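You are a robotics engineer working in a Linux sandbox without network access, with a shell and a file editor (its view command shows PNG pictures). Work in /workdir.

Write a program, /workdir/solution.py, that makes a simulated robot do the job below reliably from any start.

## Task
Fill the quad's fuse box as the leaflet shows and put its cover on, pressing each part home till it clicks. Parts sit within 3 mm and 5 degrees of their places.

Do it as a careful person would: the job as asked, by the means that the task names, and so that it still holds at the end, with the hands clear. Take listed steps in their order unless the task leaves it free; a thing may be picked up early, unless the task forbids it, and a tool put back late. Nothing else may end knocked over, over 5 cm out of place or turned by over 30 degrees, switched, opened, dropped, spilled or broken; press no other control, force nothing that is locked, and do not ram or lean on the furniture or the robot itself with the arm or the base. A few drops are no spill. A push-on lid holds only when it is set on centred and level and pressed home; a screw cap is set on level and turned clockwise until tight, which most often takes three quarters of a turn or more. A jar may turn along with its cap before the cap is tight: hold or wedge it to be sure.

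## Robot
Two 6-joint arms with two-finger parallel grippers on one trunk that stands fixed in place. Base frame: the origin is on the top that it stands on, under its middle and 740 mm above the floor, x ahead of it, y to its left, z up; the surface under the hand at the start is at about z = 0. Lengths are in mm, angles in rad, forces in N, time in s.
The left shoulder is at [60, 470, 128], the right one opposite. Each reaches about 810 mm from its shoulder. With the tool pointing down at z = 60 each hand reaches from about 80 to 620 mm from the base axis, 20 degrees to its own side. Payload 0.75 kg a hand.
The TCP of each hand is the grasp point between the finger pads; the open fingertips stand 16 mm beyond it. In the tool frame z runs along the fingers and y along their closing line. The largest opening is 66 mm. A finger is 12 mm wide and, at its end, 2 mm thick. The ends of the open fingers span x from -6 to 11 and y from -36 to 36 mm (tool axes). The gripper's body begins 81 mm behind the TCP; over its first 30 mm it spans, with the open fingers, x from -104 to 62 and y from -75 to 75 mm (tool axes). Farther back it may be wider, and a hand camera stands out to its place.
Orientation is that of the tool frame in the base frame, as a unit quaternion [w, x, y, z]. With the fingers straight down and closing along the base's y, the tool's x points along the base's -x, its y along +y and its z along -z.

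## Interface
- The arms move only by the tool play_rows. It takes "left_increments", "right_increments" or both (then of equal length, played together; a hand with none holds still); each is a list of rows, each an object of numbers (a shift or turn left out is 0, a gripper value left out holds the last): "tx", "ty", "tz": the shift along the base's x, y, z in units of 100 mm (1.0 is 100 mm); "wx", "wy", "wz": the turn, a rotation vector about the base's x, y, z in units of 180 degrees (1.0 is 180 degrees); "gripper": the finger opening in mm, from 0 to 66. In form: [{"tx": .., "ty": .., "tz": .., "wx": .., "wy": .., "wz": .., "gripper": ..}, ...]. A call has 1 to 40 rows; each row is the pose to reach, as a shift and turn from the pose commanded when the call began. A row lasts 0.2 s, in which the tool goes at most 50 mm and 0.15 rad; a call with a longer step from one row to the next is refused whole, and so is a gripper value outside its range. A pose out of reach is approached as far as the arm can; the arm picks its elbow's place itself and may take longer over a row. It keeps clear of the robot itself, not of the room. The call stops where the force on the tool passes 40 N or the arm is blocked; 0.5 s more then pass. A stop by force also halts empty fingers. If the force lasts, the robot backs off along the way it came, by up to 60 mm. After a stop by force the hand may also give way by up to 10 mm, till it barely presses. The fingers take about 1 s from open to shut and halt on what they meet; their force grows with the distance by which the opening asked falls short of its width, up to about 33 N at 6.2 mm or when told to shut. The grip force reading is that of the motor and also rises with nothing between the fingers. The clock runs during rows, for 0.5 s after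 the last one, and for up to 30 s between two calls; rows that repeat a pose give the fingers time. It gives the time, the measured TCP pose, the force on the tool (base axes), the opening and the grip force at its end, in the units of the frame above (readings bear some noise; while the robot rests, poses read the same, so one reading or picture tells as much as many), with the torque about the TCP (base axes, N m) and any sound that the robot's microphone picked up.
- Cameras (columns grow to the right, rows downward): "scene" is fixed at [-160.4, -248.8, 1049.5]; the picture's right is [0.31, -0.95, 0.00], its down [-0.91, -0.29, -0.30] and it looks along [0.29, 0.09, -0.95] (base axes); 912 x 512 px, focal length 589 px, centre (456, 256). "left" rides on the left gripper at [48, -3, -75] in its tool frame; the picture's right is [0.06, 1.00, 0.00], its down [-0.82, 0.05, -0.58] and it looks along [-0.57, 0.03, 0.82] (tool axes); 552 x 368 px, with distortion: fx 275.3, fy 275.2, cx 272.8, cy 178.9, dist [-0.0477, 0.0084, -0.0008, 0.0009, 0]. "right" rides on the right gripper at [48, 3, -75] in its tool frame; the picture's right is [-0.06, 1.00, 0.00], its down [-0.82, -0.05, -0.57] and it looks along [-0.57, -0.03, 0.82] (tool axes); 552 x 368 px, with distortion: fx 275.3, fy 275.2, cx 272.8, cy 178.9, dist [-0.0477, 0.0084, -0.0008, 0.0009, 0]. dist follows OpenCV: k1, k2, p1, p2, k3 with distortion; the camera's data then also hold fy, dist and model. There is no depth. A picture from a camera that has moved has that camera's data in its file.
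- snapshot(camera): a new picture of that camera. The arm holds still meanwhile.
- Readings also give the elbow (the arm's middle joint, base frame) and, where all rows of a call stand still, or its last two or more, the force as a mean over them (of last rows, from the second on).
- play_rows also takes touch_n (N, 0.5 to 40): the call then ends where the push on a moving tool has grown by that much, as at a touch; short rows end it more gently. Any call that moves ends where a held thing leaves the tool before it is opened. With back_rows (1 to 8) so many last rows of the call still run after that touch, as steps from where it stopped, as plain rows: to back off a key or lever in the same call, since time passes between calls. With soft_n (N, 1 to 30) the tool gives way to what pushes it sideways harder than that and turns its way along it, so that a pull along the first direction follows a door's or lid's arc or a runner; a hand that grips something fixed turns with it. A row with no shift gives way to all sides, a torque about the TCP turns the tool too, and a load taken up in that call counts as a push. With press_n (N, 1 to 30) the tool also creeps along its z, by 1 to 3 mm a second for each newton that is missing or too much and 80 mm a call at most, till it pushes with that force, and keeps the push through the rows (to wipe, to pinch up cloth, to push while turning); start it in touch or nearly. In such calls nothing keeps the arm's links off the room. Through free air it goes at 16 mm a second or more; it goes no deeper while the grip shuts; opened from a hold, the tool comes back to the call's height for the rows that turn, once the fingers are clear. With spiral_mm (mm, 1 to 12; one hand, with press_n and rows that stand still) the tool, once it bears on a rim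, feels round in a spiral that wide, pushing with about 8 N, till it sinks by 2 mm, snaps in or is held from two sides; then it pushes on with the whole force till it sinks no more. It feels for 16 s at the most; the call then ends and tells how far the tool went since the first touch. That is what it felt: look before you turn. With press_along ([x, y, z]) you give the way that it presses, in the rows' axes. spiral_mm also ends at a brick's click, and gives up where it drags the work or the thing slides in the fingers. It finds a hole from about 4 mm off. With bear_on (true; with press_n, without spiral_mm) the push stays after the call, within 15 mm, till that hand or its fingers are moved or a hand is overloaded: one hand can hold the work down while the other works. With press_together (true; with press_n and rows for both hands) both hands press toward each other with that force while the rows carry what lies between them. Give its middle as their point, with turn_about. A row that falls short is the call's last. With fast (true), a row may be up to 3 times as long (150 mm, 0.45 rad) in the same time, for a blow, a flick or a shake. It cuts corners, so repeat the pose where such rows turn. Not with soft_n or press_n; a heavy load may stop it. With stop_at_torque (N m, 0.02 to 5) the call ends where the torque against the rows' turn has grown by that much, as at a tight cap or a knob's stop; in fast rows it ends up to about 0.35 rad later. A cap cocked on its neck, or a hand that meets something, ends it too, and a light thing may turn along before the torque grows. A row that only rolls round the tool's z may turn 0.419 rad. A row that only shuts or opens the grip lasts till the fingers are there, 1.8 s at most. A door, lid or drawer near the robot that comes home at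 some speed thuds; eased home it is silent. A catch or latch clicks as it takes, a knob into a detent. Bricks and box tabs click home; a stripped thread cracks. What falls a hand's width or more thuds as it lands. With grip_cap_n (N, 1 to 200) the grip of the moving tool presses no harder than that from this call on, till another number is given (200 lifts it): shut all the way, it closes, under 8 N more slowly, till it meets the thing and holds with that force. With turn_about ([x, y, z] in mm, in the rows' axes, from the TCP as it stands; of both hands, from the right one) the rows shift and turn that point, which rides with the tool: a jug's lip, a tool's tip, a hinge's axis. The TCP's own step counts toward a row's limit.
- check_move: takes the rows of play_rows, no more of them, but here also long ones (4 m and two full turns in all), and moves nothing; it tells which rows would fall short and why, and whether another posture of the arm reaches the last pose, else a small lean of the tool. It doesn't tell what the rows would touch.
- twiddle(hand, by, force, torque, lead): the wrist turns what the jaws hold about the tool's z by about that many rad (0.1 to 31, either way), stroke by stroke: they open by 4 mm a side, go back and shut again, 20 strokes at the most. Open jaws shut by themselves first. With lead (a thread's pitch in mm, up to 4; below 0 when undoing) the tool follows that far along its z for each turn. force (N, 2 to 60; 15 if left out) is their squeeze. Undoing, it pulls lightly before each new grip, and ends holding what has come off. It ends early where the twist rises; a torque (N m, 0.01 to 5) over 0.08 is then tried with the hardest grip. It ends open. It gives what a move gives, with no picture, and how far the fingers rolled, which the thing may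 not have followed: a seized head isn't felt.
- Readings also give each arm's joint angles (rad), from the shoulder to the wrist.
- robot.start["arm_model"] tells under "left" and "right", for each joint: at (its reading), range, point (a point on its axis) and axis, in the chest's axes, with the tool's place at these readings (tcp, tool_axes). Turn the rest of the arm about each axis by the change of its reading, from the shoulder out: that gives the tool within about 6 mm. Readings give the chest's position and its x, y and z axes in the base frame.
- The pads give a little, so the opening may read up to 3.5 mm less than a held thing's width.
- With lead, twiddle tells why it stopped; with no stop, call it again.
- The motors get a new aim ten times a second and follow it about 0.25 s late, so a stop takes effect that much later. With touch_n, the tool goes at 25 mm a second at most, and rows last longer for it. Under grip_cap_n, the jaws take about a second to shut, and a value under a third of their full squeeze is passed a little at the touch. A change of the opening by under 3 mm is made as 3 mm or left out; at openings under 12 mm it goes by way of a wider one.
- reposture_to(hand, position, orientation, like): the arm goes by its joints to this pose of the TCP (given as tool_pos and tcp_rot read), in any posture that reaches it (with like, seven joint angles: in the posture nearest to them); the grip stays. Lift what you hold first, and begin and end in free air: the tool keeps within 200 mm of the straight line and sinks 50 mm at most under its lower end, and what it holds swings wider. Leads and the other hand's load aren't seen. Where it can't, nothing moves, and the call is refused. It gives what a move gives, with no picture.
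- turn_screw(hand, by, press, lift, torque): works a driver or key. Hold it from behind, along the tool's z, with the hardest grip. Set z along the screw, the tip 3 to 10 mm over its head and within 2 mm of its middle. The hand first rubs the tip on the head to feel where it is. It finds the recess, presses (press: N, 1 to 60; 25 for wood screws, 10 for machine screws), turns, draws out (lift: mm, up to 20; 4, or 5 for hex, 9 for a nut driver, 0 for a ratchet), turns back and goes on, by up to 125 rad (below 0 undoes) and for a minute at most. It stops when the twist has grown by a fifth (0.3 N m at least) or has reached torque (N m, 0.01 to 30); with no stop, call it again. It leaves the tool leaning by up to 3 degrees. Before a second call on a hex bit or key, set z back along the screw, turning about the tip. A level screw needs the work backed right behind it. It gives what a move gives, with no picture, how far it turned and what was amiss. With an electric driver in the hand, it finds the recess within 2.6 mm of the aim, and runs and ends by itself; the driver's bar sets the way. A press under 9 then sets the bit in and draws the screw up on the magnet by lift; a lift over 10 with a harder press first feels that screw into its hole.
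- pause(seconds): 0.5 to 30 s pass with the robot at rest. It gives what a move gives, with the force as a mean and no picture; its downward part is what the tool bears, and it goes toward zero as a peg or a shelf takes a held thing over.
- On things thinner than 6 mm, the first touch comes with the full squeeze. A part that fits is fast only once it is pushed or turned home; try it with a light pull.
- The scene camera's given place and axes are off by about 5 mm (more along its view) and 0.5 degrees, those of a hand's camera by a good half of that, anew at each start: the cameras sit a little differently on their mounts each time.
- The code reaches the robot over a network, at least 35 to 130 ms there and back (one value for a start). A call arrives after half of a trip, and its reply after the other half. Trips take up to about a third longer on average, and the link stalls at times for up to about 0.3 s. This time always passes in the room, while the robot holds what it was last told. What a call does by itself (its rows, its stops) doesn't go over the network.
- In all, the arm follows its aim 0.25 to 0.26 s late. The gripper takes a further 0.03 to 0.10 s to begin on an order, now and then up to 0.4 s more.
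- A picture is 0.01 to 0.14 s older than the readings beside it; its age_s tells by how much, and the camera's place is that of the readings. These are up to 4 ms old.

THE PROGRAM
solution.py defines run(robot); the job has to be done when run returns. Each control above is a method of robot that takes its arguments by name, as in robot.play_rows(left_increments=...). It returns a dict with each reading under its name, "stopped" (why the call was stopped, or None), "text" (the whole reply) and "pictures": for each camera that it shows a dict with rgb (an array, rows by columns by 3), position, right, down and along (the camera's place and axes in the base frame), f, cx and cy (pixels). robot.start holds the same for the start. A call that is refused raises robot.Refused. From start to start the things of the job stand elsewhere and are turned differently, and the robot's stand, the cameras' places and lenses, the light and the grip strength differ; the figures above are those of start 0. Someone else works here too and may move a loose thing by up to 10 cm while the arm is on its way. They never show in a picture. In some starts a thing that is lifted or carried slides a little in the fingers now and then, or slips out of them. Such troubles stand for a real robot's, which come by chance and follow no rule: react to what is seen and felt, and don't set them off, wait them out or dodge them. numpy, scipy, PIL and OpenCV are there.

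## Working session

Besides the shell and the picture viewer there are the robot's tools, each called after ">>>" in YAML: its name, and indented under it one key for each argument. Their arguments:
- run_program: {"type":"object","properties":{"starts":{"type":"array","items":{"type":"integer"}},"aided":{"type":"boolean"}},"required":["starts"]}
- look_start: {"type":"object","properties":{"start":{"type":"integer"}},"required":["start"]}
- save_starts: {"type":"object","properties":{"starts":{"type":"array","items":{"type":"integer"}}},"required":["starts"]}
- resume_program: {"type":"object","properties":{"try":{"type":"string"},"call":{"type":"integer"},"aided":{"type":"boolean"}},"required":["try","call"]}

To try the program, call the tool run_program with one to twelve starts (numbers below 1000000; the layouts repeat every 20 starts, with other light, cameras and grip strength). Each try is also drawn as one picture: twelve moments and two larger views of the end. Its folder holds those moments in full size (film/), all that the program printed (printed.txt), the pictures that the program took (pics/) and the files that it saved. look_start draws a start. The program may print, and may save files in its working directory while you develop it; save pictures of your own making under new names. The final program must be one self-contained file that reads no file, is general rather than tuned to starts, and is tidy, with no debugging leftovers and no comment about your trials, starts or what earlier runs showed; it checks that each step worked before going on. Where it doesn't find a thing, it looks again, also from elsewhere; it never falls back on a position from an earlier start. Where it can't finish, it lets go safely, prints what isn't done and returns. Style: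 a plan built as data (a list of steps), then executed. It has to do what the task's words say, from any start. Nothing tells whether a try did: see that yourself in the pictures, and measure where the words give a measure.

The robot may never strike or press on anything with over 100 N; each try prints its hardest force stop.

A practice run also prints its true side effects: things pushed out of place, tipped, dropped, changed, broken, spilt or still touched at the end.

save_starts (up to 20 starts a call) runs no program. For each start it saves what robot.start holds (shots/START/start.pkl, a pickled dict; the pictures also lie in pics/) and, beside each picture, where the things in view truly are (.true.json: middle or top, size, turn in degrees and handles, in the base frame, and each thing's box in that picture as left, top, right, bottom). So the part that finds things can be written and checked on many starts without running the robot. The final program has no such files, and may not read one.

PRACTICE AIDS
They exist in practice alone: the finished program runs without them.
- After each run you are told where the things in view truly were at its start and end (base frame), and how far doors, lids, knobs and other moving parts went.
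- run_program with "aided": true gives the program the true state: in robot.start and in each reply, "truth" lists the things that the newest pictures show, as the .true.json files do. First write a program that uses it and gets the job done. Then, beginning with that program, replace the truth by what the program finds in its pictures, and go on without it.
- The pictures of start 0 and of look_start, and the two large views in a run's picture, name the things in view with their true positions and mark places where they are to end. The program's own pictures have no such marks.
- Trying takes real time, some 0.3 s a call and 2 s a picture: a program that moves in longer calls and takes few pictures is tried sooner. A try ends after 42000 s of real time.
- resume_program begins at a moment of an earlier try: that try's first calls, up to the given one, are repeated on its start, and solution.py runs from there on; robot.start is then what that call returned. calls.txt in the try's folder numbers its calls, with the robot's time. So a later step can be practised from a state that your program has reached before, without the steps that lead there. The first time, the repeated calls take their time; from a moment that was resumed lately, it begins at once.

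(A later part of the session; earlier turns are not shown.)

```bash
cd /workdir && cat src/f_job.py
```

```text
# ---------------------------------------------------------------- the work

# Lookouts over the bench for either hand: how far ahead, how far to its own side, and the lean.
LOOKOUTS = ((220, 250, 15), (220, 50, 0), (300, 450, 15), (380, 250, 15), (380, 50, 0))
# Where to feel for the slots when a part lands beside them, in mm from the first aim.
PROBES = ((0, 0), (0, 1), (0, -1), (1.3, -0.5), (1.3, 0.6), (-1.3, 0.6), (-1.3, -0.5), (0, -1.9), (0, 1.9))
LEANS = (0, 5, 10, 15, 20, 25, 30, 35)
# The leans at which a dropped relay is taken and set down, to roll it by a quarter turn.
ROLL = (-38, 52)
# To roll the cover by a quarter turn: how far it is tipped in the fingers, and how far they shove it from there.
TOPPLE, SHOVE = 38, 34
# Points in and round the gripper and the wrist, in the tool's frame.
HULL = grid_of((120, 30), (90, 30), (80, 40))
HULL = np.r_[HULL[np.abs(HULL[:, :2]).sum(1) < 160] + (-20, 0, -160), grid_of((40, 20), (60, 20), (0, 1))]
HULL = np.r_[HULL, HULL[::3] * (1.4, 1.4, 1)]
MAST = 70
# Points on the bench under and round the cover.
FOOTPRINT = grid_of((60, 15), (120, 15), (0, 1))


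class Job:
    def __init__(self, robot):
        self.robot, self.troubles = robot, (Stuck, robot.Refused, ValueError, LookupError, cv2.error)
        self.hands = [Hand(robot, "left"), Hand(robot, "right")]
        self.box = Box("fuse box", BOX, BOX_HEIGHT)
        self.sources = {
            "fuses": FuseRack("fuse rack", FUSE_RACK, RACK_HEIGHT, {y: fuse(None) for y in FUSE_PLACES}),
            "relays": RelayRack("relay rack", RELAY_RACK, RACK_HEIGHT, {y: RELAY for y in RELAY_PLACES}),
            "cover": Cover("cover", COVER + bench(40, 102, 0), 0, {0: []})}
        self.views, self.overview, self.leans, self.misses, self.redone = {}, [], [], [], set()
        self.hand = self.grasp = self.held = self.back = self.dropped = self.wood = None
        self.nudge, self.faults, self.dice = np.zeros(2), 0, np.random.default_rng(0)

    # ------------------------------------------------------------ getting about

    @staticmethod
    def lookout(hand, ahead, aside, lean):
        return (shift(ahead, aside * hand.outward, 330) @ turn("x", lean * hand.outward)
                @ turn("z", -90 * hand.outward) @ DOWN)

    def clear(self, but=None):
        """Takes the hands up and out to their own sides."""
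        for hand in self.hands:
            rest = self.lookout(hand, 250, 400, 0)
            if hand is not but and np.linalg.norm((hand.pose - rest)[:3, 3]) > 40:
                hand.move(rest)

    def travel(self, goal, grip=None):
        self.clear(self.hand)
        self.hand.move(shift(z=15) @ goal, grip)
        self.hand.move(goal)

    def withdraw(self):
        """Takes the working hand straight up out of whatever it is at."""
        hand = self.hand
        if hand is not None and hand.pose[2, 3] < 200:
            hand.touching = True
            hand.move(shift(z=12) @ hand.pose, pace=8)
            hand.touching = False
            hand.move(shift(z=45) @ hand.pose, pace=15)

    # ------------------------------------------------------------ finding things

    def located(self):
        return [thing for thing in (self.box, *self.sources.values()) if thing.guess is not None]

    def nearest_hand(self, thing):
        return min(self.hands, key=lambda hand: np.linalg.norm(hand.shoulder - thing.guess[:3, 3]))

    def view_from(self, hand, lookout):
        if (hand, lookout) not in self.views:
            self.clear(hand)
            if hand is None:
                view = View(self.robot.snapshot(camera="scene")["pictures"]["scene"])
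            else:
                hand.move(self.lookout(hand, *lookout), 66)
                view = hand.look()
                view = view.without(hand.fingers(view))
            self.views[hand, lookout] = view
        return self.views[hand, lookout]

    def survey(self, thing):
        """Looks from one place after another till the pictures agree on where the thing stands."""
        others = [other for other in self.located() if other is not thing]
        stations = [(hand, lookout) for lookout in LOOKOUTS for hand in self.hands]
        if thing.guess is not None:
            self.views.clear()
            stations.sort(key=lambda one: np.linalg.norm(
                place(self.lookout(one[0], *one[1]), (-100, 0, 330)) - thing.guess[:3, 3]))
        hits = []
        for number, station in enumerate([(None, None)] + stations):
            view = self.view_from(*station)
            for other in others:
                pose, score = match(view, inv(view.pose) @ other.guess, other.shape(), LOOSE, (8, 4))
                if score > 0.55:
                    view = view.without(shade(view, pose, solid(other.shape()), 1))
            for pose in sweep(view, thing.shape(), thing.height, thing.turns):
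                pose, score = thing.appraise(view, pose)
                pose = upright(view.pose @ pose, thing.height)
                if score > 0.55 and all(apart(pose, other.guess) > 40 for other in others):
                    hits.append((score - 0.55, number, pose))
            self.note("survey", thing, station, hits, number)
            thing.guess, thing.poses = self.agreed(hits, thing.guess), {}
            if any(thing.guess is hit[2] for hit in hits):
                return
        raise Stuck(f"the {thing.name} is nowhere to be seen")

    @staticmethod
    def agreed(hits, otherwise):
        """The sighting that the pictures bear out well, and clearly better than any other."""
        def near(one, other):
            return apart(one[2], other[2]) < 50

        def evidence(hit, among):
            return sum({one[1]: one[0] for one in sorted(among, key=lambda one: one[0]) if near(hit, one)}.values())

        if not hits:
            return otherwise
        best = max(hits, key=lambda hit: evidence(hit, hits) + hit[0] / 10)
        rest = [hit for hit in hits if not near(hit, best)]
        rival = max((evidence(hit, rest) for hit in rest), default=0)
        return best[2] if evidence(best, hits) > max(0.24, rival + 0.12) else otherwise

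    def see(self, thing, spread, view=None):
        """Updates the thing's pose from a picture of the working hand's camera."""
        hand = self.hand
        view = view or hand.look()
        view = view.without(hand.fingers(view))
        prior = inv(view.pose) @ thing.pose(hand)
        for wide in ([spread, LOOSE] if hand.side in thing.poses else [LOOSE]):
            starts = [prior] + thing.search(view, prior, wide if wide is LOOSE else NEAR)
            fits = [thing.fit(view, start, prior, wide) for start in starts]
            strains = [min(0.25, 0.01 * np.sum((untwist(inv(prior) @ pose) / wide) ** 2)) for pose, _ in fits]
            pose, merit = fits[np.argmax([merit - strain for (_, merit), strain in zip(fits, strains)])]
            self.note("see", thing, view, pose, merit, wide, prior)
            if merit > 0 and tilt(view.pose @ pose) < thing.steepest:
                thing.poses[hand.side] = view.pose @ pose
                return view
        raise Lost(thing)

    def read_rack(self):
        """Looks along the fuse rack from its end to tell the fuses by their colours."""
        rack = self.sources["fuses"]
        self.hand = self.nearest_hand(rack)
        facing = np.sign(place(inv(rack.guess), self.hand.shoulder)[1])
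        for back in (130, 185, 75):
            over = rack.guess @ shift(y=back * facing, z=160)
            poses = (over @ self.tool_over(facing, lean) for lean in (-15, 0, 15, 30))
            self.travel(next(filter(self.hand.reaches, poses), self.hand.pose), 66)
            view = self.hand.look()
            view = view.without(self.hand.fingers(view))
            priors = [inv(view.pose) @ rack.guess @ shift(y=y) for y in range(-90, 91, 20)]
            roughs = sorted((match(view, prior, rack.shape(), LOOSE) for prior in priors), key=lambda one: -one[1])
            reads = [rack.read(view, rough) for rough, _ in roughs]
            merit, pose, colours = max(reads, key=lambda one: one[0])
            self.note("colours", colours, round(merit, 2), untwist(inv(rack.guess) @ view.pose @ pose)[:3].round(), np.round([r[0] for r in reads], 2))
            if merit > 2.2:
                rack.colours, rack.parts, rack.poses[self.hand.side] = colours, rack.fuses(colours), view.pose @ pose
                rack.guess = upright(view.pose @ pose, rack.height)
                return
            if roughs[0][1] > 0.55:
                rack.guess = rack.guess @ shift(x=(inv(rack.guess) @ view.pose @ roughs[0][0])[0, 3])
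        raise Lost(rack)

    # ------------------------------------------------------------ picking a part up

    def tool_over(self, facing, lean):
        """The tool's pose with the pads on a frame's origin, closing along its x, looking against facing."""
        return turn("x", -lean * facing) @ turn("z", -90 * facing) @ DOWN @ shift(z=7) @ inv(self.hand.tips)

    @staticmethod
    def backed(distance):
        """The tool's step back from a thing that keeps the thing in the camera's view."""
        return shift(x=0.2 * distance, z=-distance)

    def choose_grasp(self, part, source, y):
        """Picks the hand, and its pose in the part's frame, with the best lean that leaves some reach to spare.

        Leans that have just failed come last. Returns how far from its middle the part has to be
        held, which only the cover allows.
        """
        home = self.sources[part.kind.source].guess
        hands = sorted(self.hands, key=lambda hand: np.linalg.norm(hand.shoulder - place(home, (0, y, 0))))
        leans = sorted(LEANS, key=lambda lean: abs(lean - part.kind.lean))
        choices = [(spare, lean, 0) for spare in (22, 8) for lean in leans] + [(8, -5, 0), (8, -10, 0)]
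        if part.kind is COVER_KIND:
            choices += [(14, -10, 30), (14, -10, 45), (8, -10, 60), (4, -20, 65)]
        else:
            choices += [(8, -15, 0), (6, -20, 0), (2, -25, 0)]
        choices.sort(key=lambda choice: choice[1] in self.leans[-2:] or choice[2] > 0)
        for hand, (spare, lean, along) in itertools.product(hands, choices):
            self.clear(hand)
            origin, seat = source.pose(hand) @ shift(y=y), self.box.pose(hand) @ part.seat
            facing = np.sign(place(inv(seat), hand.shoulder)[1])
            self.hand = hand
            self.grasp = shift(y=-facing * along, z=part.kind.pad) @ self.tool_over(facing, lean)
            if hand.reaches(origin @ self.grasp @ self.backed(part.kind.hover), origin @ self.grasp,
                            seat @ shift(z=40) @ self.grasp, seat @ self.grasp @ self.backed(75), spare=spare):
                self.leans += [lean] * (not along)
                return -facing * along
        raise Stuck("it is out of reach")

    def pick(self, source, grasp, kind):
        """Comes down over a thing, looking again and again, and shuts the fingers on it."""
        hand = self.hand

        def over(height):
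            return source.pose(hand) @ grasp @ self.backed(height)

        def look_down(height, leeway):
            view = self.see(source, NEAR)
            if apart(over(height), hand.pose) > leeway:
                source.guess = upright(source.pose(hand), source.height)
                raise Stuck(f"the {source.name} has been moved")
            source.confirm(view, inv(view.pose) @ source.pose(hand))

        self.travel(over(kind.hover), kind.opening)
        look_down(kind.hover, 50)
        hand.settle(over(kind.hover), 5, 3)
        for height, leeway in ((35, 15), (12, 8)):
            hand.settle(over(height), 1 + height / 20, 3, pace=source.approach)
            look_down(height, leeway)
        hand.settle(over(0), 0.8, pace=source.approach)
        hand.grip(0)
        if not -4.5 < hand.opening - kind.width < kind.leeway:
            hand.grip(kind.opening)
            raise Stuck("the fingers didn't close on it")
        hand.least_opening = kind.width - 6

    def take(self, part):
        kind, source = part.kind, self.sources[part.kind.source]
        if kind is FUSE_KIND and not source.colours:
            self.read_rack()
        y = home = source.place_of(part)
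        if not source.parts:
            source, y = self.right_cover() if kind is COVER_KIND else self.stand_up(), 0
        along = self.choose_grasp(part, source, y)
        hand, self.views = self.hand, {}
        if not along and not isinstance(source, FallenCover):
            self.travel(self.box.pose(hand) @ part.seat @ self.grasp @ self.backed(75), 66)
            self.see(self.box, NEAR)
        self.pick(source, shift(y=y) @ self.grasp, kind)
        self.held, self.nudge = inv(self.grasp), np.zeros(2)
        self.back = part._replace(seat=shift(y=home + 1.2 * along))
        source.parts.pop(y, None)
        start, up = hand.pose, source.pose(hand)[:3, 2]
        for height in (8, 18, 62):
            hand.move(shift(*(height * up)) @ start, pace=15)
        self.feel(part, hand.look())
        self.note("lifted", hand, part)

    def feel(self, part, view, low=False):
        """Updates where the part sits in the hand. Low in its seat little of it shows, so it counts for less."""
        hand, prior = self.hand, self.hand.mount @ self.held
        if part.kind is COVER_KIND:
            pose, merit = find_held_cover(view, prior)
        else:
            if hand.side in self.box.poses:
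                nearer = {y: body for y, body in self.box.parts.items() if (y - part.seat[1, 3]) * self.grasp[1, 0] > 0}
                blocks = [b for y, body in nearer.items() for b in moved(body, y=y)]
                view = view.without(shade(view, inv(view.pose) @ self.box.pose(hand), blocks, 3))
            extras = [] if low else part.kind.extras
            pose, merit = find_held(view, prior, hand.seen_tips, part.body, extras)
            if merit < 0.5:
                pose, merit = find_held(view, pose, hand.seen_tips, part.body, extras)
        corners = grid_of((14, 14), (4, 4), (12, 12)) + (0, 0, 12)
        still = np.abs(view.project(pose, corners) - view.project(prior, corners)).max() < 1
        self.note("feel", part, view, pose, merit, hand, still)
        if merit < (0.7 if part.kind is COVER_KIND else 0.5):
            raise Stuck("it doesn't show clearly in the fingers")
        share = 0.35 if still else 1
        if low:
            share = min(share, np.radians(4) / (abs(untwist(inv(prior) @ pose)[3]) + 1e-6))
        self.held = inv(hand.mount) @ blend(prior, pose, share)
        _, along, above = (inv(self.held) @ hand.tips)[:3, 3]
        if above < 1.5 or abs(along) > 15 or hand.stretched(self.over_seat(part, part.kind.prongs + 14)):
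            raise Awkward("it isn't held as it has to be")

    # ------------------------------------------------------------ putting a part in

    def seat(self, part):
        return (self.sources[part.kind.source] if part is self.back else self.box).pose(self.hand) @ part.seat
< truncated lines 285-485 >
...eans)), None)
        if goal is None:
            return None
        self.travel(goal, 66)
        view = hand.look()
        return view.without(hand.fingers(view))

    def strays_in(self, view):
        """What may be dropped relays in a picture; the ones in the box don't count."""
        if view is None:
            return []
        strays = [Stray(self.hand, view, rest, pose) for _, rest, pose in find_strays(view)]
        seats = place(self.box.pose(self.hand), [(0, y, 0) for y in self.box.parts])
        self.note("strays", view, strays)
        return [stray for stray in strays if np.linalg.norm((seats - stray.guess[:3, 3])[:, :2], axis=1).min() > 26]

    def hunt(self):
        """Looks for the dropped relay from high up, and at each likely thing again from near by.

        What the fingers have failed to get twice may be something else, and is passed over.
        """
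        rack, box = self.sources["relays"].guess[:3, 3], place(self.box.guess, (0, RELAY_WAYS[1], 0))
        middle = (rack + box) / 2
        stations = ((rack, 0, 0), (box, 0, 0), (middle, 0, 0), (middle, 0, 95),
                    (rack, 0, 95), (rack, 70, 0), (rack, -70, 0))
        aside = shift(*self.dice.uniform(-40, 40, 2) * (self.faults > 1))
        overs = (aside @ self.squared(point, degrees) @ shift(y=back, z=200) for point, degrees, back in stations)
        afar = (stray.guess for over in overs for stray in self.strays_in(self.glance(over, (-15, 0, -25)))[:3])
        for guess in itertools.chain([] if self.dropped is None else [self.dropped], afar):
            for stray in self.strays_in(self.glance(self.squared(guess[:3, 3]) @ shift(y=20, z=110))):
                misses = sum(apart(stray.guess, miss) < 20 for miss in self.misses)
                if apart(stray.guess, guess) < 120 and misses < 2:
                    self.dropped, self.misses = stray.guess, self.misses + [stray.guess]
                    return stray
        self.misses = []
        raise Stuck("a relay was dropped and is nowhere to be seen")

    def set_down(self, goal, shove=()):
        """Carries what is held to this pose of the tool, and lets it go once it bears on something.

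        With a shove, the fingers only loosen and leave by these shifts.
        """
        hand, stalled = self.hand, False
        halfway = np.maximum((hand.pose + goal)[:3, 3] / 2, (150, -np.inf, 0))
        hand.move(shift(z=110 - hand.pose[2, 3]) @ hand.pose, pace=15)
        hand.move(self.squared(halfway) @ shift(z=130) @ self.tool_over(1, 0))
        hand.move(shift(z=80) @ goal)
        hand.settle(shift(z=22) @ goal, 3, 3)
        firm = hand.opening - 0.6  # What is held by an edge turns in the fingers before it pushes back.
        hand.least_opening = 0.0
        with self.in_touch():
            while not (stalled and hand.force[2] > TOUCH or hand.opening < firm) and hand.pose[2, 3] > goal[2, 3] - 25:
                height = hand.pose[2, 3]
                hand.follow([shift(z=height - 2 - goal[2, 3]) @ goal] * 3, push=(0, 0, -2.5 * stalled))
                stalled = height - hand.pose[2, 3] < 0.5
                self.note("colours", "down", (hand.pose - goal)[:3, 3].round(1), hand.force.round())
        if shove:
            hand.grip(firm + 7)
            hand.follow([shift(*way) @ hand.pose for way in shove])
        else:
            hand.grip(min(firm + 29, 66))
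            hand.move(hand.pose @ self.backed(70), pace=15)

    def carry(self, stray, grasp, kind, goal, shove=()):
        self.pick(stray, grasp, kind)
        start, self.dropped, self.misses = self.hand.pose, goal, []
        try:
            self.set_down(goal, shove)
        finally:
            if self.hand.least_opening:
                self.set_down(start)

    def neighbours(self, stray):
        """The things near a dropped relay: each one's pose, if possible from the same picture, and tall blocks."""
        for known in self.located():
            if apart(known.guess, stray.guess) < 160:
                thing = copy.copy(known)
                thing.poses = {self.hand.side: known.pose(self.hand)}
                with contextlib.suppress(Lost):
                    self.see(thing, NEAR, stray.view)
                yield thing.pose(self.hand), [b for b in thing.shape() if b.colour and b.high[2] - b.low[2] > 5]

    def transfer(self, stray, wanted):
        """Takes the dropped relay from above to the wanted pose, or as near to its heading as the wrist turns.

        A grip across the pins, the wider way, comes late because they catch in the pad.
        """
        hand, options, neighbours = self.hand, [], list(self.neighbours(stray))
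        for (hold, width, skew), lean in itertools.product(stray.holds(), (0, -15, 15, -28)):
            kind = RELAY_KIND._replace(width=width, leeway=1.5 + skew / 3, opening=width + 14 + skew / 5)
            grasp, needed = hold @ self.tool_over(1, lean), self.wrist_turn(wanted @ hold)
            short = np.clip(needed, -100, 100) - needed
            poses = [stray.guess @ grasp, wanted @ turn("z", short) @ grasp]
            room = min([5] + [clearance(poses[0] @ hand.tips, kind.opening, *neighbour) for neighbour in neighbours])
            cost = (8 * self.crowding(poses).sum() - room / 2 + abs(short) / 90 + abs(lean) / 50
                    + width / 4 + skew / 25 + (self.wrist_turn(stray.guess @ hold) / 125) ** 6)
            options.append((cost + self.dice.exponential(0.15) * self.faults, grasp, kind, poses))
            self.note("colours", "option", round(heading(hold)), lean, "room", round(room), "crowd", self.crowding(poses).round(2), "short", round(short), "wrist", round(self.wrist_turn(stray.guess @ hold)), "cost", round(options[-1][0], 1))
        self.note("neighbours", stray, neighbours)
        for _, grasp, kind, poses in sorted(options, key=lambda option: option[0]):
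            if all(hand.reaches(pose @ self.backed(60), pose, spare=6) for pose in poses):
                self.note("colours", "chosen", round(_, 1))
                return self.carry(stray, grasp, kind, poses[1])
        raise Stuck("the dropped relay is out of reach")

    def stand_up(self):
        """Moves the dropped relay about and rolls it over till it stands on its pins, turned like the box."""
        self.hand = self.nearest_hand(self.sources["relays"])
        if not self.overview:
            self.look_round()
            with contextlib.suppress(Stuck):  # The cover only matters here if it is in the fingers' way.
                self.survey(self.sources["cover"])
        pick_spot, put_spot = (self.find_spot(lean) for lean in ROLL)
        for _ in range(7):
            stray = self.hunt()
            if stray.rest.standing:
                if abs(heading(inv(self.box.guess) @ stray.guess)) < 50:
                    return stray
                self.transfer(stray, shift(*put_spot[:2, 3], 11) @ turn("z", heading(self.box.guess)))
                continue
            turns = QUARTERS if stray.rest is ON_HEAD else (0,)
            degrees = min(turns, key=lambda at: abs(heading(inv(pick_spot) @ stray.guess @ turn("z", at))))
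            off = inv(pick_spot) @ stray.guess @ turn("z", degrees)
            if np.linalg.norm(off[:2, 3]) > 25 or abs(heading(off)) > 20:
                self.transfer(stray, pick_spot)
            else:
                height = 14 if stray.rest is ON_HEAD else 23.5
                self.carry(stray, shift(z=14) @ turn("z", degrees) @ self.tool_over(1, ROLL[0]), RELAY_KIND,
                           put_spot @ shift(z=height) @ self.tool_over(1, ROLL[1]))
        raise Stuck("the dropped relay doesn't stay on its pins")

    # ------------------------------------------------------------ righting a fallen cover

    def fallen_in(self, view):
        """The fallen cover, if the picture shows it, in a list with the fit's merit."""
        if view is None:
            return []
        merit, lie, pose = find_fallen(view, inv(view.pose) @ self.box.pose(self.hand), self.wood)
        self.note("fallen", view, merit, lie, pose)
        return [(merit, FallenCover(self.hand, lie, view.pose @ pose, self.wood))] if merit > 0.45 else []

    def hunt_cover(self, guesses):
        """Looks for the fallen cover from over each of these poses in turn."""
        for guess in guesses:
            aside = shift(*self.dice.uniform(-30, 30, 2) * (self.faults > 1))
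            for merit, cover in self.fallen_in(self.glance(aside @ self.squared(guess[:3, 3]) @ shift(y=100, z=170))):
                if merit > 0.5:
                    return cover
        raise Stuck("the cover was dropped and is nowhere to be seen")

    @staticmethod
    def shove(lie):
        """The shifts by which the rear finger tips the cover on over its front edge, and the hand leaves it.

        The finger creeps up the wall meanwhile; if it rubbed downward, the cover would slide instead.
        """
        tips = np.array([place(turn("y", TOPPLE + SHOVE * part), (-lie.width - 2, 0, lie.pad - 7 + 8 * part))
                         for part in np.linspace(0, 1, 8)])
        return np.r_[tips[1:], tips[-1] + [(8, 0, 3), (12, 0, 12), (14, 0, 32), (14, 0, 55)]] - tips[0]

    def topple(self, cover, facing):
        """Sets the cover on a long edge beside the box and shoves it over toward it; tells where it lands.

        That way the hand leans over the box, where it is known to have room.
        """
        hand, lie, grasp = self.hand, cover.lie, self.tool_over(facing, 0)
        tipped = turn("y", TOPPLE) @ shift(-lie.width / 2, 0, lie.pad) @ grasp
        spots = [upright(self.box.guess, 0) @ turn("z", degrees) @ shift(-aside, along)
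                 for degrees in (0, 180) for aside in (120, 135, 150) for along in range(-150, 151, 15)]
        spots = [spot for spot in spots if 230 < np.linalg.norm(spot[:2, 3] - hand.shoulder[:2]) < 510
                 and abs(self.wrist_turn(spot @ turn("z", 90 - 90 * facing))) < 165]
        crowds = self.crowding([spot @ tipped for spot in spots]) + 4 * self.crowding(spots, FOOTPRINT)
        spot = self.roomiest(spots, crowds, [tipped, shift(25, 0, 35) @ grasp])
        self.carry(cover, shift(z=lie.pad) @ grasp, COVER_KIND._replace(width=lie.gripped),
                   spot @ tipped, [spot[:3, :3] @ way for way in self.shove(lie)])
        return spot @ shift(x=25)

    def right_cover(self):
        """Tips the fallen cover over, a quarter turn at a time, till it rests on its rim."""
        self.hand = hand = self.nearest_hand(self.sources["cover"])
        sightings = sorted((one for view in self.look_round() for one in self.fallen_in(view)), key=lambda one: -one[0])
        guesses = [cover.guess for _, cover in sightings[:3]] + [self.box.guess, self.sources["cover"].guess]
        for _ in range(5):
            cover = self.hunt_cover(guesses)
            facing, needed = (np.sign(place(inv(thing.guess), hand.shoulder)[1]) for thing in (cover, self.box))
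            if cover.lie is not ON_WALL:  # Either end will do: the one that suits the box, or the room before it.
                wanted = needed if cover.lie is ON_RIM else -needed
                cover = FallenCover(hand, cover.lie, cover.guess @ turn("z", 180 * (facing != wanted)), self.wood)
                facing = wanted
            if cover.lie is ON_RIM:
                return cover
            guesses = [self.topple(cover, facing)]
        raise Stuck("the fallen cover doesn't stay on its rim")

    # ------------------------------------------------------------ trying again

    def put_back(self):
        """Returns the held part to where it came from."""
        part, source = self.back, self.sources[self.back.kind.source]
        self.withdraw()
        self.travel(self.over_seat(part, part.kind.prongs + 45))
        self.hand.settle(self.over_seat(part, part.kind.prongs + 5), 0.8)
        self.nudge = np.zeros(2)
        with self.in_touch():
            self.push_home(part, self.enter(part), BUMP)
        self.release(part)
        if part.kind is COVER_KIND:
            source.guess, source.poses = upright(self.seat(part), 0), {self.hand.side: self.seat(part)}
            source.parts[0] = []
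        else:
            source.parts[part.seat[1, 3]] = part.body

    def attempt(self, action, *arguments):
        """Does a step, starting it over after a fault; tells what is wrong if it can't be done."""
        trouble, self.leans = None, []
        for self.faults in range(9):
            try:
                if trouble:
                    self.recover(trouble, afresh=self.faults % 3 == 0)
                action(self, *arguments)
                return None
            except self.troubles as fault:
                trouble = fault
                self.note("fault", fault)
        return trouble

    def recover(self, trouble, afresh):
        if isinstance(trouble, Slipped):
            self.held = None
        self.withdraw()
        if self.held is not None and (afresh or isinstance(trouble, Awkward)):
            self.put_back()
        if isinstance(trouble, Lost) and self.held is None and trouble.thing in self.located():
            trouble.thing.doubt()
            self.survey(trouble.thing)

    def give_up(self):
        """Puts back what is held, or else sets it down where it came from, and takes the hands clear."""
        with contextlib.suppress(*self.troubles):
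            self.withdraw()
            if self.held is not None:
                self.put_back()
        with contextlib.suppress(*self.troubles):
            if self.held is not None and self.hand.least_opening:
                self.set_down(self.over_seat(self.back, self.back.kind.prongs))
        with contextlib.suppress(*self.troubles):
            self.clear()

    def find(self, name):
        self.survey(self.sources.get(name, self.box))


def plan():
    """The leaflet's steps, in its order."""
    fuses = [Part(name + " fuse", FUSE_KIND, name, fuse(COLOURS[name]), shift(y=FUSE_WAYS[name]))
             for name in ("yellow", "red", "green", "orange", "blue")]
    relays = [Part(name + " relay", RELAY_KIND, None, RELAY, shift(y=y))
              for name, y in zip(("winch", "lamps"), RELAY_WAYS)]
    cover = Part("cover", COVER_KIND, None, COVER, shift(z=-LEDGE))
    return ([("find the " + name, Job.find, name) for name in ("box", "fuses", "relays")]
            + [("fit the " + part.name, Job.fit, part) for part in fuses + relays]
            + [("find the cover", Job.find, "cover"), ("fit the cover", Job.fit, cover),
               ("take the hands clear", Job.clear)])


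def run(robot):
    job, steps = Job(robot), plan()
    for number, (_, *step) in enumerate(steps):
        trouble = job.attempt(*step)
        if trouble:
            job.give_up()
            print(f"Stopped: {trouble}. Not done:", ", ".join(left[0] for left in steps[number:-1] or steps[-1:]))
            return
    print("The fuse box is filled and covered.")
```

```bash
cd /workdir && sed -n 280,490p src/f_job.py
```

```text
    # ------------------------------------------------------------ putting a part in

    def seat(self, part):
        return (self.sources[part.kind.source] if part is self.back else self.box).pose(self.hand) @ part.seat

    def offset(self, part):
        """Where the held part's lowest point is from its seat: across, along and above."""
        pose = inv(self.seat(part)) @ self.hand.pose @ self.held
        tip = place(pose, (0, 0, 0 if part.kind is COVER_KIND else -part.kind.prongs))
        return tip[:2], pose[2, 3]

    def over_seat(self, part, height, aim=(0, 0)):
        return self.seat(part) @ shift(*aim, height) @ inv(self.held)

    def aim(self, part):
        """Brings the part down to just over its seat, looking at both on the way."""
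        hand, kind = self.hand, part.kind
        slant = (inv(self.held)[1, 2] - np.clip(inv(self.held)[1, 2], -0.17, 0.17)) * (kind is not COVER_KIND)
        for height, back, spread in ((52, 90, AGAIN), (33, 65, AGAIN), (14, 0, CLOSE), (5, 0, CLOSE)):
            hover = self.over_seat(part, kind.prongs + height, self.nudge - (0, back * slant))
            if height > 40:
                self.travel(hover)
            hand.settle(hover, 0.5 + height / 12, 2.2 + height / 10, 4)
            view = hand.look()
            if kind is COVER_KIND:
                if height > 40:
                    self.feel(part, view)
                elif abs(self.tipped(view)) > 1.5:
                    raise Stuck("it moved in the fingers")
                self.see(self.box.veiled(), spread, through_cover(view, hand.mount @ self.held))
            else:
                self.feel(part, view)
                self.see(self.box, spread, view.without(shade(view, hand.mount @ self.held, part.body + kind.extras)))
            self.note("hover", hand, part)

    def tipped(self, view):
        """By how many degrees the cover has tipped in the fingers, going by its top's edges alone."""
        prior, pads = self.hand.mount @ self.held, shift(z=COVER_KIND.pad)
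        starts = [prior @ pads @ turn("x", degrees) @ inv(pads) for degrees in (0, -3, 3)]
        fits = [track_cover(view, start, prior, (0.1, 0.3, 0.4, 0.05, 0.002, 0.002), False) for start in starts]
        pose, share = max(fits, key=lambda fit: round(fit[1], 1))
        change = untwist(inv(prior) @ pose)
        self.note("shifted", view, pose, share, change)
        if share < 0.45 or abs(change[2]) > 1.5:
            raise Stuck("it moved in the fingers")
        return np.degrees(change[3])

    def sink(self, part, aim, step, stalled):
        """One step down toward the seat; tells whether the part followed."""
        height, down = self.offset(part)[1], -self.seat(part)[:3, 2]
        self.hand.follow([self.over_seat(part, height - step, aim)] * 3, push=down * 2.5 * stalled)
        self.note("sink", self.hand, part, aim)
        return height - self.offset(part)[1] > min(0.4, 0.5 * max(step, 0.4))

    def eased(self, part, aim):
        """Gives up an aim that the seat pushes back against."""
        force = (self.hand.force @ self.seat(part)[:3, :3])[:2]
        excess = force - np.clip(force, -TOUCH, TOUCH)
        return np.where(excess == 0, aim, self.offset(part)[0] + np.clip(0.1 * excess, -0.8, 0.8))

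    def enter(self, part):
        """Lowers the part into the mouth of its seat, feeling about for it where it lands beside it."""
        hand, probes, aim, followed, patience = self.hand, iter(PROBES + self.nudge), self.nudge, True, 0
        for _ in range(60):
            offset, height = self.offset(part)
            if height < part.kind.prongs - part.kind.entry:
                return (aim + offset) / 2
            aim = self.eased(part, aim)
            miss = np.linalg.norm((offset - aim) / (1.4, 1))
            if hand.force[2] > TOUCH and not followed:
                patience -= 1
                if patience < 0 or miss < 0.45:
                    aim, patience = np.array(next(probes, (np.nan, 0))), 2
                if np.isnan(aim[0]):
                    break
                followed = self.sink(part, aim, -0.3 * (hand.force[2] > TOUCH + 3), False)
            else:
                step = 1.5 if miss < 0.7 and hand.force[2] < TOUCH else 0.6
                followed = self.sink(part, aim, step, not followed and hand.force[2] < TOUCH)
        raise Stuck("it doesn't find its way in")

    def push_home(self, part, aim, hardest):
        """Pushes on till there is a click, yielding a little to the seat but not so far as to tip the part."""
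        hand, followed = self.hand, True
        for _ in range(45):
            offset, height = self.offset(part)
            jammed = hand.force[2] > hardest or np.linalg.norm(hand.force[:2]) > SIDEWAYS or hand.reply["stopped"]
            if hand.clicked or jammed or height < -4:
                break
            if height > part.kind.prongs - 2:
                raise Stuck("it came out of its seat again")
            aim = self.eased(part, aim)
            given = np.clip((offset - aim) / 2, (-1, -0.2), (1, 0.2))
            followed = self.sink(part, aim + given, 2 if followed and hand.force[2] < 5 else 1, not followed)

    def confirm_entry(self, part):
        """Looks whether the part went in itself, rather than giving way in the fingers."""
        view = self.hand.look()
        if part.kind is COVER_KIND:
            degrees = self.tipped(view)
            if self.offset(part)[1] + 87 * abs(np.radians(degrees)) > LEDGE - 2:
                self.nudge = np.clip(self.nudge + (0, 0.9 * np.sign(degrees)), -2, 2)
                raise Stuck("it caught on the box's edge")
        else:
            self.feel(part, view, low=True)
            if self.offset(part)[1] > part.kind.prongs - 2:
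                raise Stuck("it caught beside its slots")

    @contextlib.contextmanager
    def in_touch(self):
        """Lets the hand bear on things, and takes its push off again afterwards."""
        hand = self.hand
        lag, hand.clicked, hand.touching = hand.lag, False, True
        try:
            yield
        finally:
            hand.relax(lag)
            hand.touching = False

    def insert(self, part):
        with self.in_touch():
            slack = self.enter(part) - self.offset(part)[0]
            self.confirm_entry(part)
            self.push_home(part, self.offset(part)[0] + slack, HARDEST)
        self.note("relaxed", self.hand, part)
        if not self.hand.clicked:
            raise Stuck("it doesn't click")
        if part.kind is not COVER_KIND and part.name not in self.redone and self.crookedness(part) > 3.3:
            self.redone.add(part.name)
            with contextlib.suppress(Slipped):  # If the fingers slide off, it stays where it clicked.
                self.withdraw()
                raise Stuck("it sat crooked")

    def crookedness(self, part):
        """The clicked part's angle to its seat, in degrees."""
        with contextlib.suppress(Stuck):
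            self.feel(part, self.hand.look(), low=True)
        self.note("clicked", self.hand, part)
        return tilt(inv(self.seat(part)) @ self.hand.pose @ self.held)

    def release(self, part):
        self.hand.grip(part.kind.opening)
        self.held = None
        self.withdraw()

    def fit(self, part):
        if self.held is None:
            self.take(part)
        self.aim(part)
        self.insert(part)
        self.release(part)
        if not self.hand.clicked:
            raise Stuck("it came loose again")
        if part.kind is not COVER_KIND:
            self.box.parts[part.seat[1, 3]] = seated(part.body)

    # ------------------------------------------------------------ fetching a dropped part

    def squared(self, point, degrees=0):
        """A frame on the bench under the point, with its y toward the working hand's shoulder or turned from there."""
        x, y = self.hand.shoulder[:2] - point[:2]
        return shift(*point[:2]) @ turn("z", np.degrees(np.arctan2(-x, y)) + degrees)

    def wrist_turn(self, pose):
        return heading(inv(self.squared(pose[:3, 3])) @ pose)

    def crowding(self, poses, room=HULL):
        """For each pose, the share of the room (by default round the gripper) that no picture shows to be free."""
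        poses = np.array(poses)
        points = room @ poses[:, :3, :3].transpose(0, 2, 1) + poses[:, None, :3, 3]
        free = np.any([free_in(view, points) for view in self.overview], 0)
        return 1 - (free & (np.linalg.norm(points[..., :2], axis=-1) > MAST)).mean(1)

    def look_round(self):
        """Takes pictures of all the bench that the working hand reaches, and gives those of its own camera."""
        self.views.clear()
        scene, *views = [self.view_from(None, None)] + [self.view_from(self.hand, lookout) for lookout in LOOKOUTS]
        self.overview += [scene] + views
        self.wood = np.median([bench_tones(view) for view in views], 0)
        return views

    def roomiest(self, spots, crowds, tools):
        """The least crowded of these frames in which the hand reaches these poses, and those over them."""
        for index in np.argsort(crowds)[:60]:
            if self.hand.reaches(*(shift(z=z) @ spots[index] @ tool for tool in tools for z in (0, 80)), spare=15):
                self.note("colours", "spot", spots[index][:2, 3].round(), round(self.wrist_turn(spots[index])), crowds[index].round(3), len(spots))
                return spots[index]
        raise Stuck("there is no room to turn the dropped part over")

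    def find_spot(self, lean):
        """A frame on the bench over which the hand has room to stand upright and to lean that far."""
        tools = [shift(z=14) @ self.tool_over(1, degrees) for degrees in (lean, 0, lean - 6)]
        wrist = place(tools[0], (0, 0, -200))
        spots = [self.squared(point, degrees) for point in BENCH[::7] for degrees in (-25, 0, 25)
                 if 230 < np.linalg.norm((point - self.hand.shoulder)[:2]) < 560]
        spots = [spot for spot in spots if 200 < np.linalg.norm(place(spot, wrist) - self.hand.shoulder) < 565]
        turned = [turn("z", degrees) @ tools[1] for degrees in (-90, 90)]
        crowds = sum(weight * self.crowding([spot @ tool for spot in spots])
                     for weight, tool in zip((1, 1, 0.4, 0.4), tools[:2] + turned))
        return self.roomiest(spots, crowds, tools)

    def glance(self, over, leans=(0, -15, 15, -30)):
        """A picture from over a frame, at the first of these leans that the hand reaches, if it reaches any."""
        hand = self.hand
        goal = next(filter(hand.reaches, (over @ self.tool_over(1, lean) for lean in leans)), None)
        if goal is None:
            return None
        self.travel(goal, 66)
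        view = hand.look()
        return view.without(hand.fingers(view))
```

```bash
cd /workdir && cut -c1-200 runs/076_start1200/notes.txt | sed -n '225,400p'; ls runs/076_start1200 | head -150 | tr '\n' ' '
```

```text
308 SHORT n: row 5 (row 5: the arm is stretched; short by 11.0 mm and 0.017 rad)
312 sink [0. 0.] [-0.1 0.6] h 16.1 [0.1 0. 0.1] [0. 0. 2.]
313 sink [0. 0.] [-0.9 0.4] h 14.0 [0.4 0.1 0. ] [0. 1. 2.]
314 sink [0. 0.] [ 0.5 -1. ] h 14.3 [-0. 0. -0.1] [-0. 0. 2.]
315 sink [0. 0.] [-0.4 0.1] h 13.0 [ 0. -0. 0.3] [ 2. -2. -0.]
316 sink [0. 0.] [-0. 0.4] h 11.4 [ 0.3 -0.2 -0.3] [-1. -0. 2.]
317 sink [0. 0.] [0.5 0.5] h 10.5 [-0.1 0.1 0.1] [-0. -0. 2.]
318 sink [0. 0.] [ 0.4 -0.3] h 10.2 [-0.3 0.1 0.1] [ 1. 2. 11.]
319 sink [0. 0.] [ 0.2 -0.1] h 10.2 [-0. -0.1 0.1] [0. 2. 3.]
320 sink [0. 0.] [ 0.3 -0.7] h 9.8 [-0.3 -0.4 -0. ] [ 0. 2. 13.]
321 sink [0. 0.] [ 0.3 -0.8] h 9.8 [ 0. -0.1 -0.1] [-1. 3. 6.]
322 sink [0. 0.] [ 0.3 -1. ] h 9.9 [-0.2 0.2 -0.2] [ 1. -3. 9.]
323 sink [0. 0.] [ 0.4 -0.7] h 9.7 [-0.1 -0.3 0.3] [ 3. -4. 9.]
324 sink [0. 1.] [-0.4 1.2] h 10.1 [-0. -0. -0.4] [ 2. -5. 6.]
325 sink [0. 1.] [-0.7 0.4] h 9.4 [-0.6 0.1 0.7] [-1. -1. 18.]
326 sink [0. 1.] [-0.8 0.3] h 9.2 [ 0.3 0.3 -0.2] [-4. 2. 14.]
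327 sink [0. 1.] [-0.6 0.2] h 9.0 [-0.2 0.2 -0.1] [-2. -6. 13.]
328 sink [0. 1.] [0. 0.1] h 8.7 [-0.3 -0.2 0.3] [-1. -5. 16.]
329 sink [0. 1.] [0.1 0.7] h 8.8 [ 0. -0.1 -0.5] [-3. -3. 10.]
330 sink [ 0. -1.] [0.3 0.6] h 8.6 [ 0.3 -0.1 0. ] [-1. 0. 10.]
331 sink [0.2 0. ] [0.5 0. ] h 8.0 [ 0. -0. 0.1] [-2. 1. 25.]
339 see fuse box m 3.02 w 4 sl 9/9 [-2.6 0.6 -0.5 -0.3 0.1 -0.2]
342 see fuse rack m 1.70 w 4 sl 0/0 [-3.5 -2. 0.2 0.3 -0.2 -0.4]
345 see fuse rack m 1.66 w 4 sl 0/0 [ 1.6 -0. -0.3 -0.1 -0. 0.2]
347 see fuse rack m 1.64 w 4 sl 0/0 [ 2. 2. 0. -0.3 0.1 0.1]
353 feel blue fuse s 0.47 [-0. -6.6 -4.2 -0.2 -0.2 0.3] 28.0
353 fault it doesn't show clearly in the fingers
362 sink [0. 0.] [0.6 0. ] h 14.9 [-0.1 0. -0.1] [-1. 0. 2.]
363 sink [0. 0.] [-0.4 0.5] h 12.9 [-0.1 0. 0.2] [0. 0. 2.]
364 sink [0. 0.] [-1.5 1.2] h 12.0 [0.2 0.1 0. ] [0. 0. 2.]
365 sink [0. 0.] [ 0.4 -0.8] h 12.2 [ 0. -0.1 -0.1] [-1. 2. 0.]
366 sink [0. 0.] [0.1 0.4] h 9.9 [-0.1 -0.1 0. ] [ 1. -3. -0.]
367 sink [0. 0.] [-1.7 0.1] h 8.3 [0.2 0.1 0. ] [-0. 1. 1.]
368 sink [-1.3 0.1] [ 0.7 -0.5] h 7.0 [-0.1 0. -0.1] [-0. 0. 2.]
369 sink [-0.1 -0.1] [-0.2 -0.6] h 4.3 [-0.1 -0.1 -0.1] [1. 0. 2.]
370 sink [-0.5 -0.1] [-0.6 0.4] h 2.4 [ 0. -0.1 -0.1] [-0. -0. 2.]
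371 sink [-0.7 0.2] [-0.5 -0.6] h 0.7 [-0.2 0.2 0.3] [-0. 0. 2.]
372 sink [-0.7 -0.1] [-0.6 0.2] h -0.2 [ 0.1 0. -0.1] [0. 1. 7.]
373 sink [-0.7 0.1] [-0.6 0. ] h -0.3 [ 0. -0.1 0. ] [ 2. 3. 12.]
381 see fuse box m 2.91 w 4 sl 6/6 [ 0.7 -0.4 -0.3 -0.1 -0. 0.2]
384 see fuse rack m 1.73 w 4 sl 0/0 [-3.8 -1.3 0.6 0.1 0.2 -0.4]
387 see fuse rack m 1.70 w 4 sl 0/0 [ 1.7 0.9 0.1 -0.1 0.2 0.2]
389 see fuse rack m 1.75 w 4 sl 0/0 [ 1.5 -0.3 -0.4 -0.1 -0.3 0.2]
395 feel blue fuse s 0.42 [ 0.1 -4.9 -3.3 -0.2 0.3 -0. ] 28.0
395 fault it doesn't show clearly in the fingers
401 feel blue fuse s 0.46 [ 0.2 -7.3 -7.1 5.1 -0.2 0.3] 28.0
401 fault it doesn't show clearly in the fingers
407 feel blue fuse s 0.46 [ 0.3 -6.7 -6.2 3.3 0.4 -0.2] 28.0
407 fault it doesn't show clearly in the fingers
418 sink [0. 0.] [-0.4 0.9] h 15.3 [ 0.1 -0.4 -0.1] [0. 0. 1.]
419 sink [0. 0.] [ 0.5 -1. ] h 14.0 [0.2 0.1 0.2] [-1. 2. 0.]
420 sink [0. 0.] [ 0.3 -0. ] h 13.3 [0.1 0.3 0.2] [ 1. -3. -0.]
421 sink [0. 0.] [-1.3 1.2] h 10.6 [ 0.1 -0.1 -0.2] [ 1. -2. 1.]
422 sink [0. 0.] [ 0.3 -0.1] h 11.3 [-0.4 -0.1 0.2] [-1. 2. -0.]
423 sink [0. 0.] [ 0.4 -0.7] h 9.6 [-0.1 0.1 -0.3] [-1. 2. 0.]
424 sink [0. 0.] [-1.2 2.6] h 7.5 [0.4 0.3 0.3] [ 1. -1. 1.]
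425 sink [-0.9 1.5] [-0.2 0.5] h 7.1 [ 0.1 -0.1 -0.4] [-1. 0. 2.]
426 sink [-0.4 1.1] [-0.3 1.2] h 6.3 [ 0.1 -0. 0.4] [1. 0. 2.]
427 sink [-0.4 1.3] [0.3 1.3] h 3.5 [ 0.3 -0. -0.1] [-0. -0. 2.]
428 sink [-0.1 1.3] [0. 2.] h 1.3 [-0. -0.2 -0.2] [ 0. -1. 2.]
429 sink [-0.3 1.5] [-0.2 1. ] h 0.6 [-0.3 0.1 0.2] [-0. 0. 2.]
430 sink [-0.4 1.1] [-0.3 0.6] h -0.8 [-0.4 0. 0.2] [0. 2. 9.]
431 sink [-0.4 1.1] [-0.5 -0.6] h -0.9 [-0.2 -0. -0.1] [-0. 4. 5.]
432 sink [-0.5 1.1] [-0.3 -0.7] h -1.0 [-0.2 0. 0.2] [-2. 0. 14.]
440 see fuse box m 2.91 w 4 sl 9/9 [-0.8 0.2 -0.1 -0.2 0.3 -0.4]
443 see fuse rack m 1.60 w 4 sl 0/0 [-2.9 -2.1 -0.2 0.9 0.2 -0.1]
446 see fuse rack m 1.64 w 4 sl 0/0 [ 1.5 0.3 -0.1 -0.1 0. 0.2]
448 see fuse rack m 1.66 w 4 sl 0/0 [ 1.5 0.6 0.4 -0.3 0.1 0.1]
454 fault the fingers didn't close on it
460 see fuse box m 2.69 w 4 sl 8/9 [ 0.5 -0.2 0.2 0.2 0.1 0.2]
463 see fuse rack m 1.65 w 4 sl 0/0 [-3.3 -0.1 0.4 0. -0.3 -0.4]
466 see fuse rack m 1.68 w 4 sl 0/0 [ 1.9 -0.1 -0.8 0. 0.1 0.2]
468 see fuse rack m 1.66 w 4 sl 0/0 [ 1.5 -0.4 -0.2 -0.2 -0.2 0.1]
474 feel blue fuse s 0.50 [-0. -6.4 -4. 0.4 -0.3 0.5] 28.0
474 fault it doesn't show clearly in the fingers
480 feel blue fuse s 0.50 [ 0.1 -3.8 -3.9 10.2 0.4 0.4] 28.0
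480 fault it doesn't show clearly in the fingers
489 sink [0. 0.] [0.1 0.8] h 14.8 [-0. -0. -0.1] [ 1. -2. -0.]
490 sink [0. 0.] [-0.1 -0.1] h 14.1 [ 0. -0.1 -0.2] [-1. 2. 0.]
491 sink [0. 0.] [ 0.3 -0.1] h 13.5 [-0.2 0.2 0.2] [-0. -0. 2.]
492 sink [0. 0.] [-0.4 0.7] h 11.2 [0.4 0. 0.2] [0. 1. 1.]
493 sink [0. 0.] [ 0.2 -0.2] h 10.6 [-0.2 -0. -0.3] [ 1. -3. -1.]
494 sink [0. 0.] [-0.3 0.2] h 9.7 [-0. -0. 0.] [0. 0. 2.]
495 sink [0. 0.] [-0.1 0.5] h 7.3 [ 0.2 0.1 -0.3] [0. 1. 2.]
496 sink [-0.1 0.3] [-0. -0.7] h 6.9 [ 0. -0.2 0.2] [0. 0. 2.]
497 sink [-0. 0.] [0.7 0.8] h 5.2 [-0.2 -0. 0. ] [ 0. -0. 2.]
498 sink [0.3 0.4] [0.7 0.6] h 3.7 [-0. -0. 0.] [0. 0. 2.]
499 sink [0.3 0.4] [-0.4 0.7] h 1.9 [-0. -0. -0.] [ 0. -0. 2.]
500 sink [-0.2 0.4] [-0.5 0.8] h -0.6 [-0. -0. -0.] [ 1. -0. 2.]
501 sink [-0.3 0.4] [-0.5 0.5] h -0.9 [-0. -0. 0.] [-1. 3. 11.]
502 sink [-0.3 0.4] [ 0.2 -0.6] h -1.0 [-0.4 -0.2 -0.3] [-2. 6. 17.]
calls.txt d017_see.jpg d020_see.jpg d023_see.jpg d025_see.jpg d031_feel.jpg d035_feel.jpg d035_see.jpg d037_feel.jpg d037_see.jpg d039_feel.jpg d039_see.jpg d044_feel.jpg d044_see.jpg d056_feel.jpg d070_feel.jpg d077_see.jpg d080_see.jpg d083_see.jpg d085_see.jpg d095_feel.jpg d099_feel.jpg d099_see.jpg d101_feel.jpg d101_see.jpg d103_feel.jpg d103_see.jpg d105_feel.jpg d105_see.jpg d111_feel.jpg d126_feel.jpg d135_see.jpg d138_see.jpg d141_see.jpg d143_see.jpg d149_feel.jpg d153_feel.jpg d153_see.jpg d155_feel.jpg d155_see.jpg d158_feel.jpg d158_see.jpg d160_feel.jpg d160_see.jpg d169_feel.jpg d177_feel.jpg d184_see.jpg d187_see.jpg d190_see.jpg d192_see.jpg d198_feel.jpg d202_feel.jpg d202_see.jpg d204_feel.jpg d204_see.jpg d206_feel.jpg d206_see.jpg d208_feel.jpg d208_see.jpg d218_feel.jpg d225_feel.jpg d232_see.jpg d235_see.jpg d238_see.jpg d241_see.jpg d248_feel.jpg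 d252_feel.jpg d252_see.jpg d254_feel.jpg d254_see.jpg d256_feel.jpg d256_see.jpg d260_feel.jpg d260_see.jpg d285_feel.jpg d304_feel.jpg d339_see.jpg d342_see.jpg d345_see.jpg d347_see.jpg d353_feel.jpg d381_see.jpg d384_see.jpg d387_see.jpg d389_see.jpg d395_feel.jpg d401_feel.jpg d407_feel.jpg d440_see.jpg d443_see.jpg d446_see.jpg d448_see.jpg d460_see.jpg d463_see.jpg d466_see.jpg d468_see.jpg d474_feel.jpg d480_feel.jpg film film.png log.pkl notes.pkl notes.txt pics printed.txt solution.py 
```

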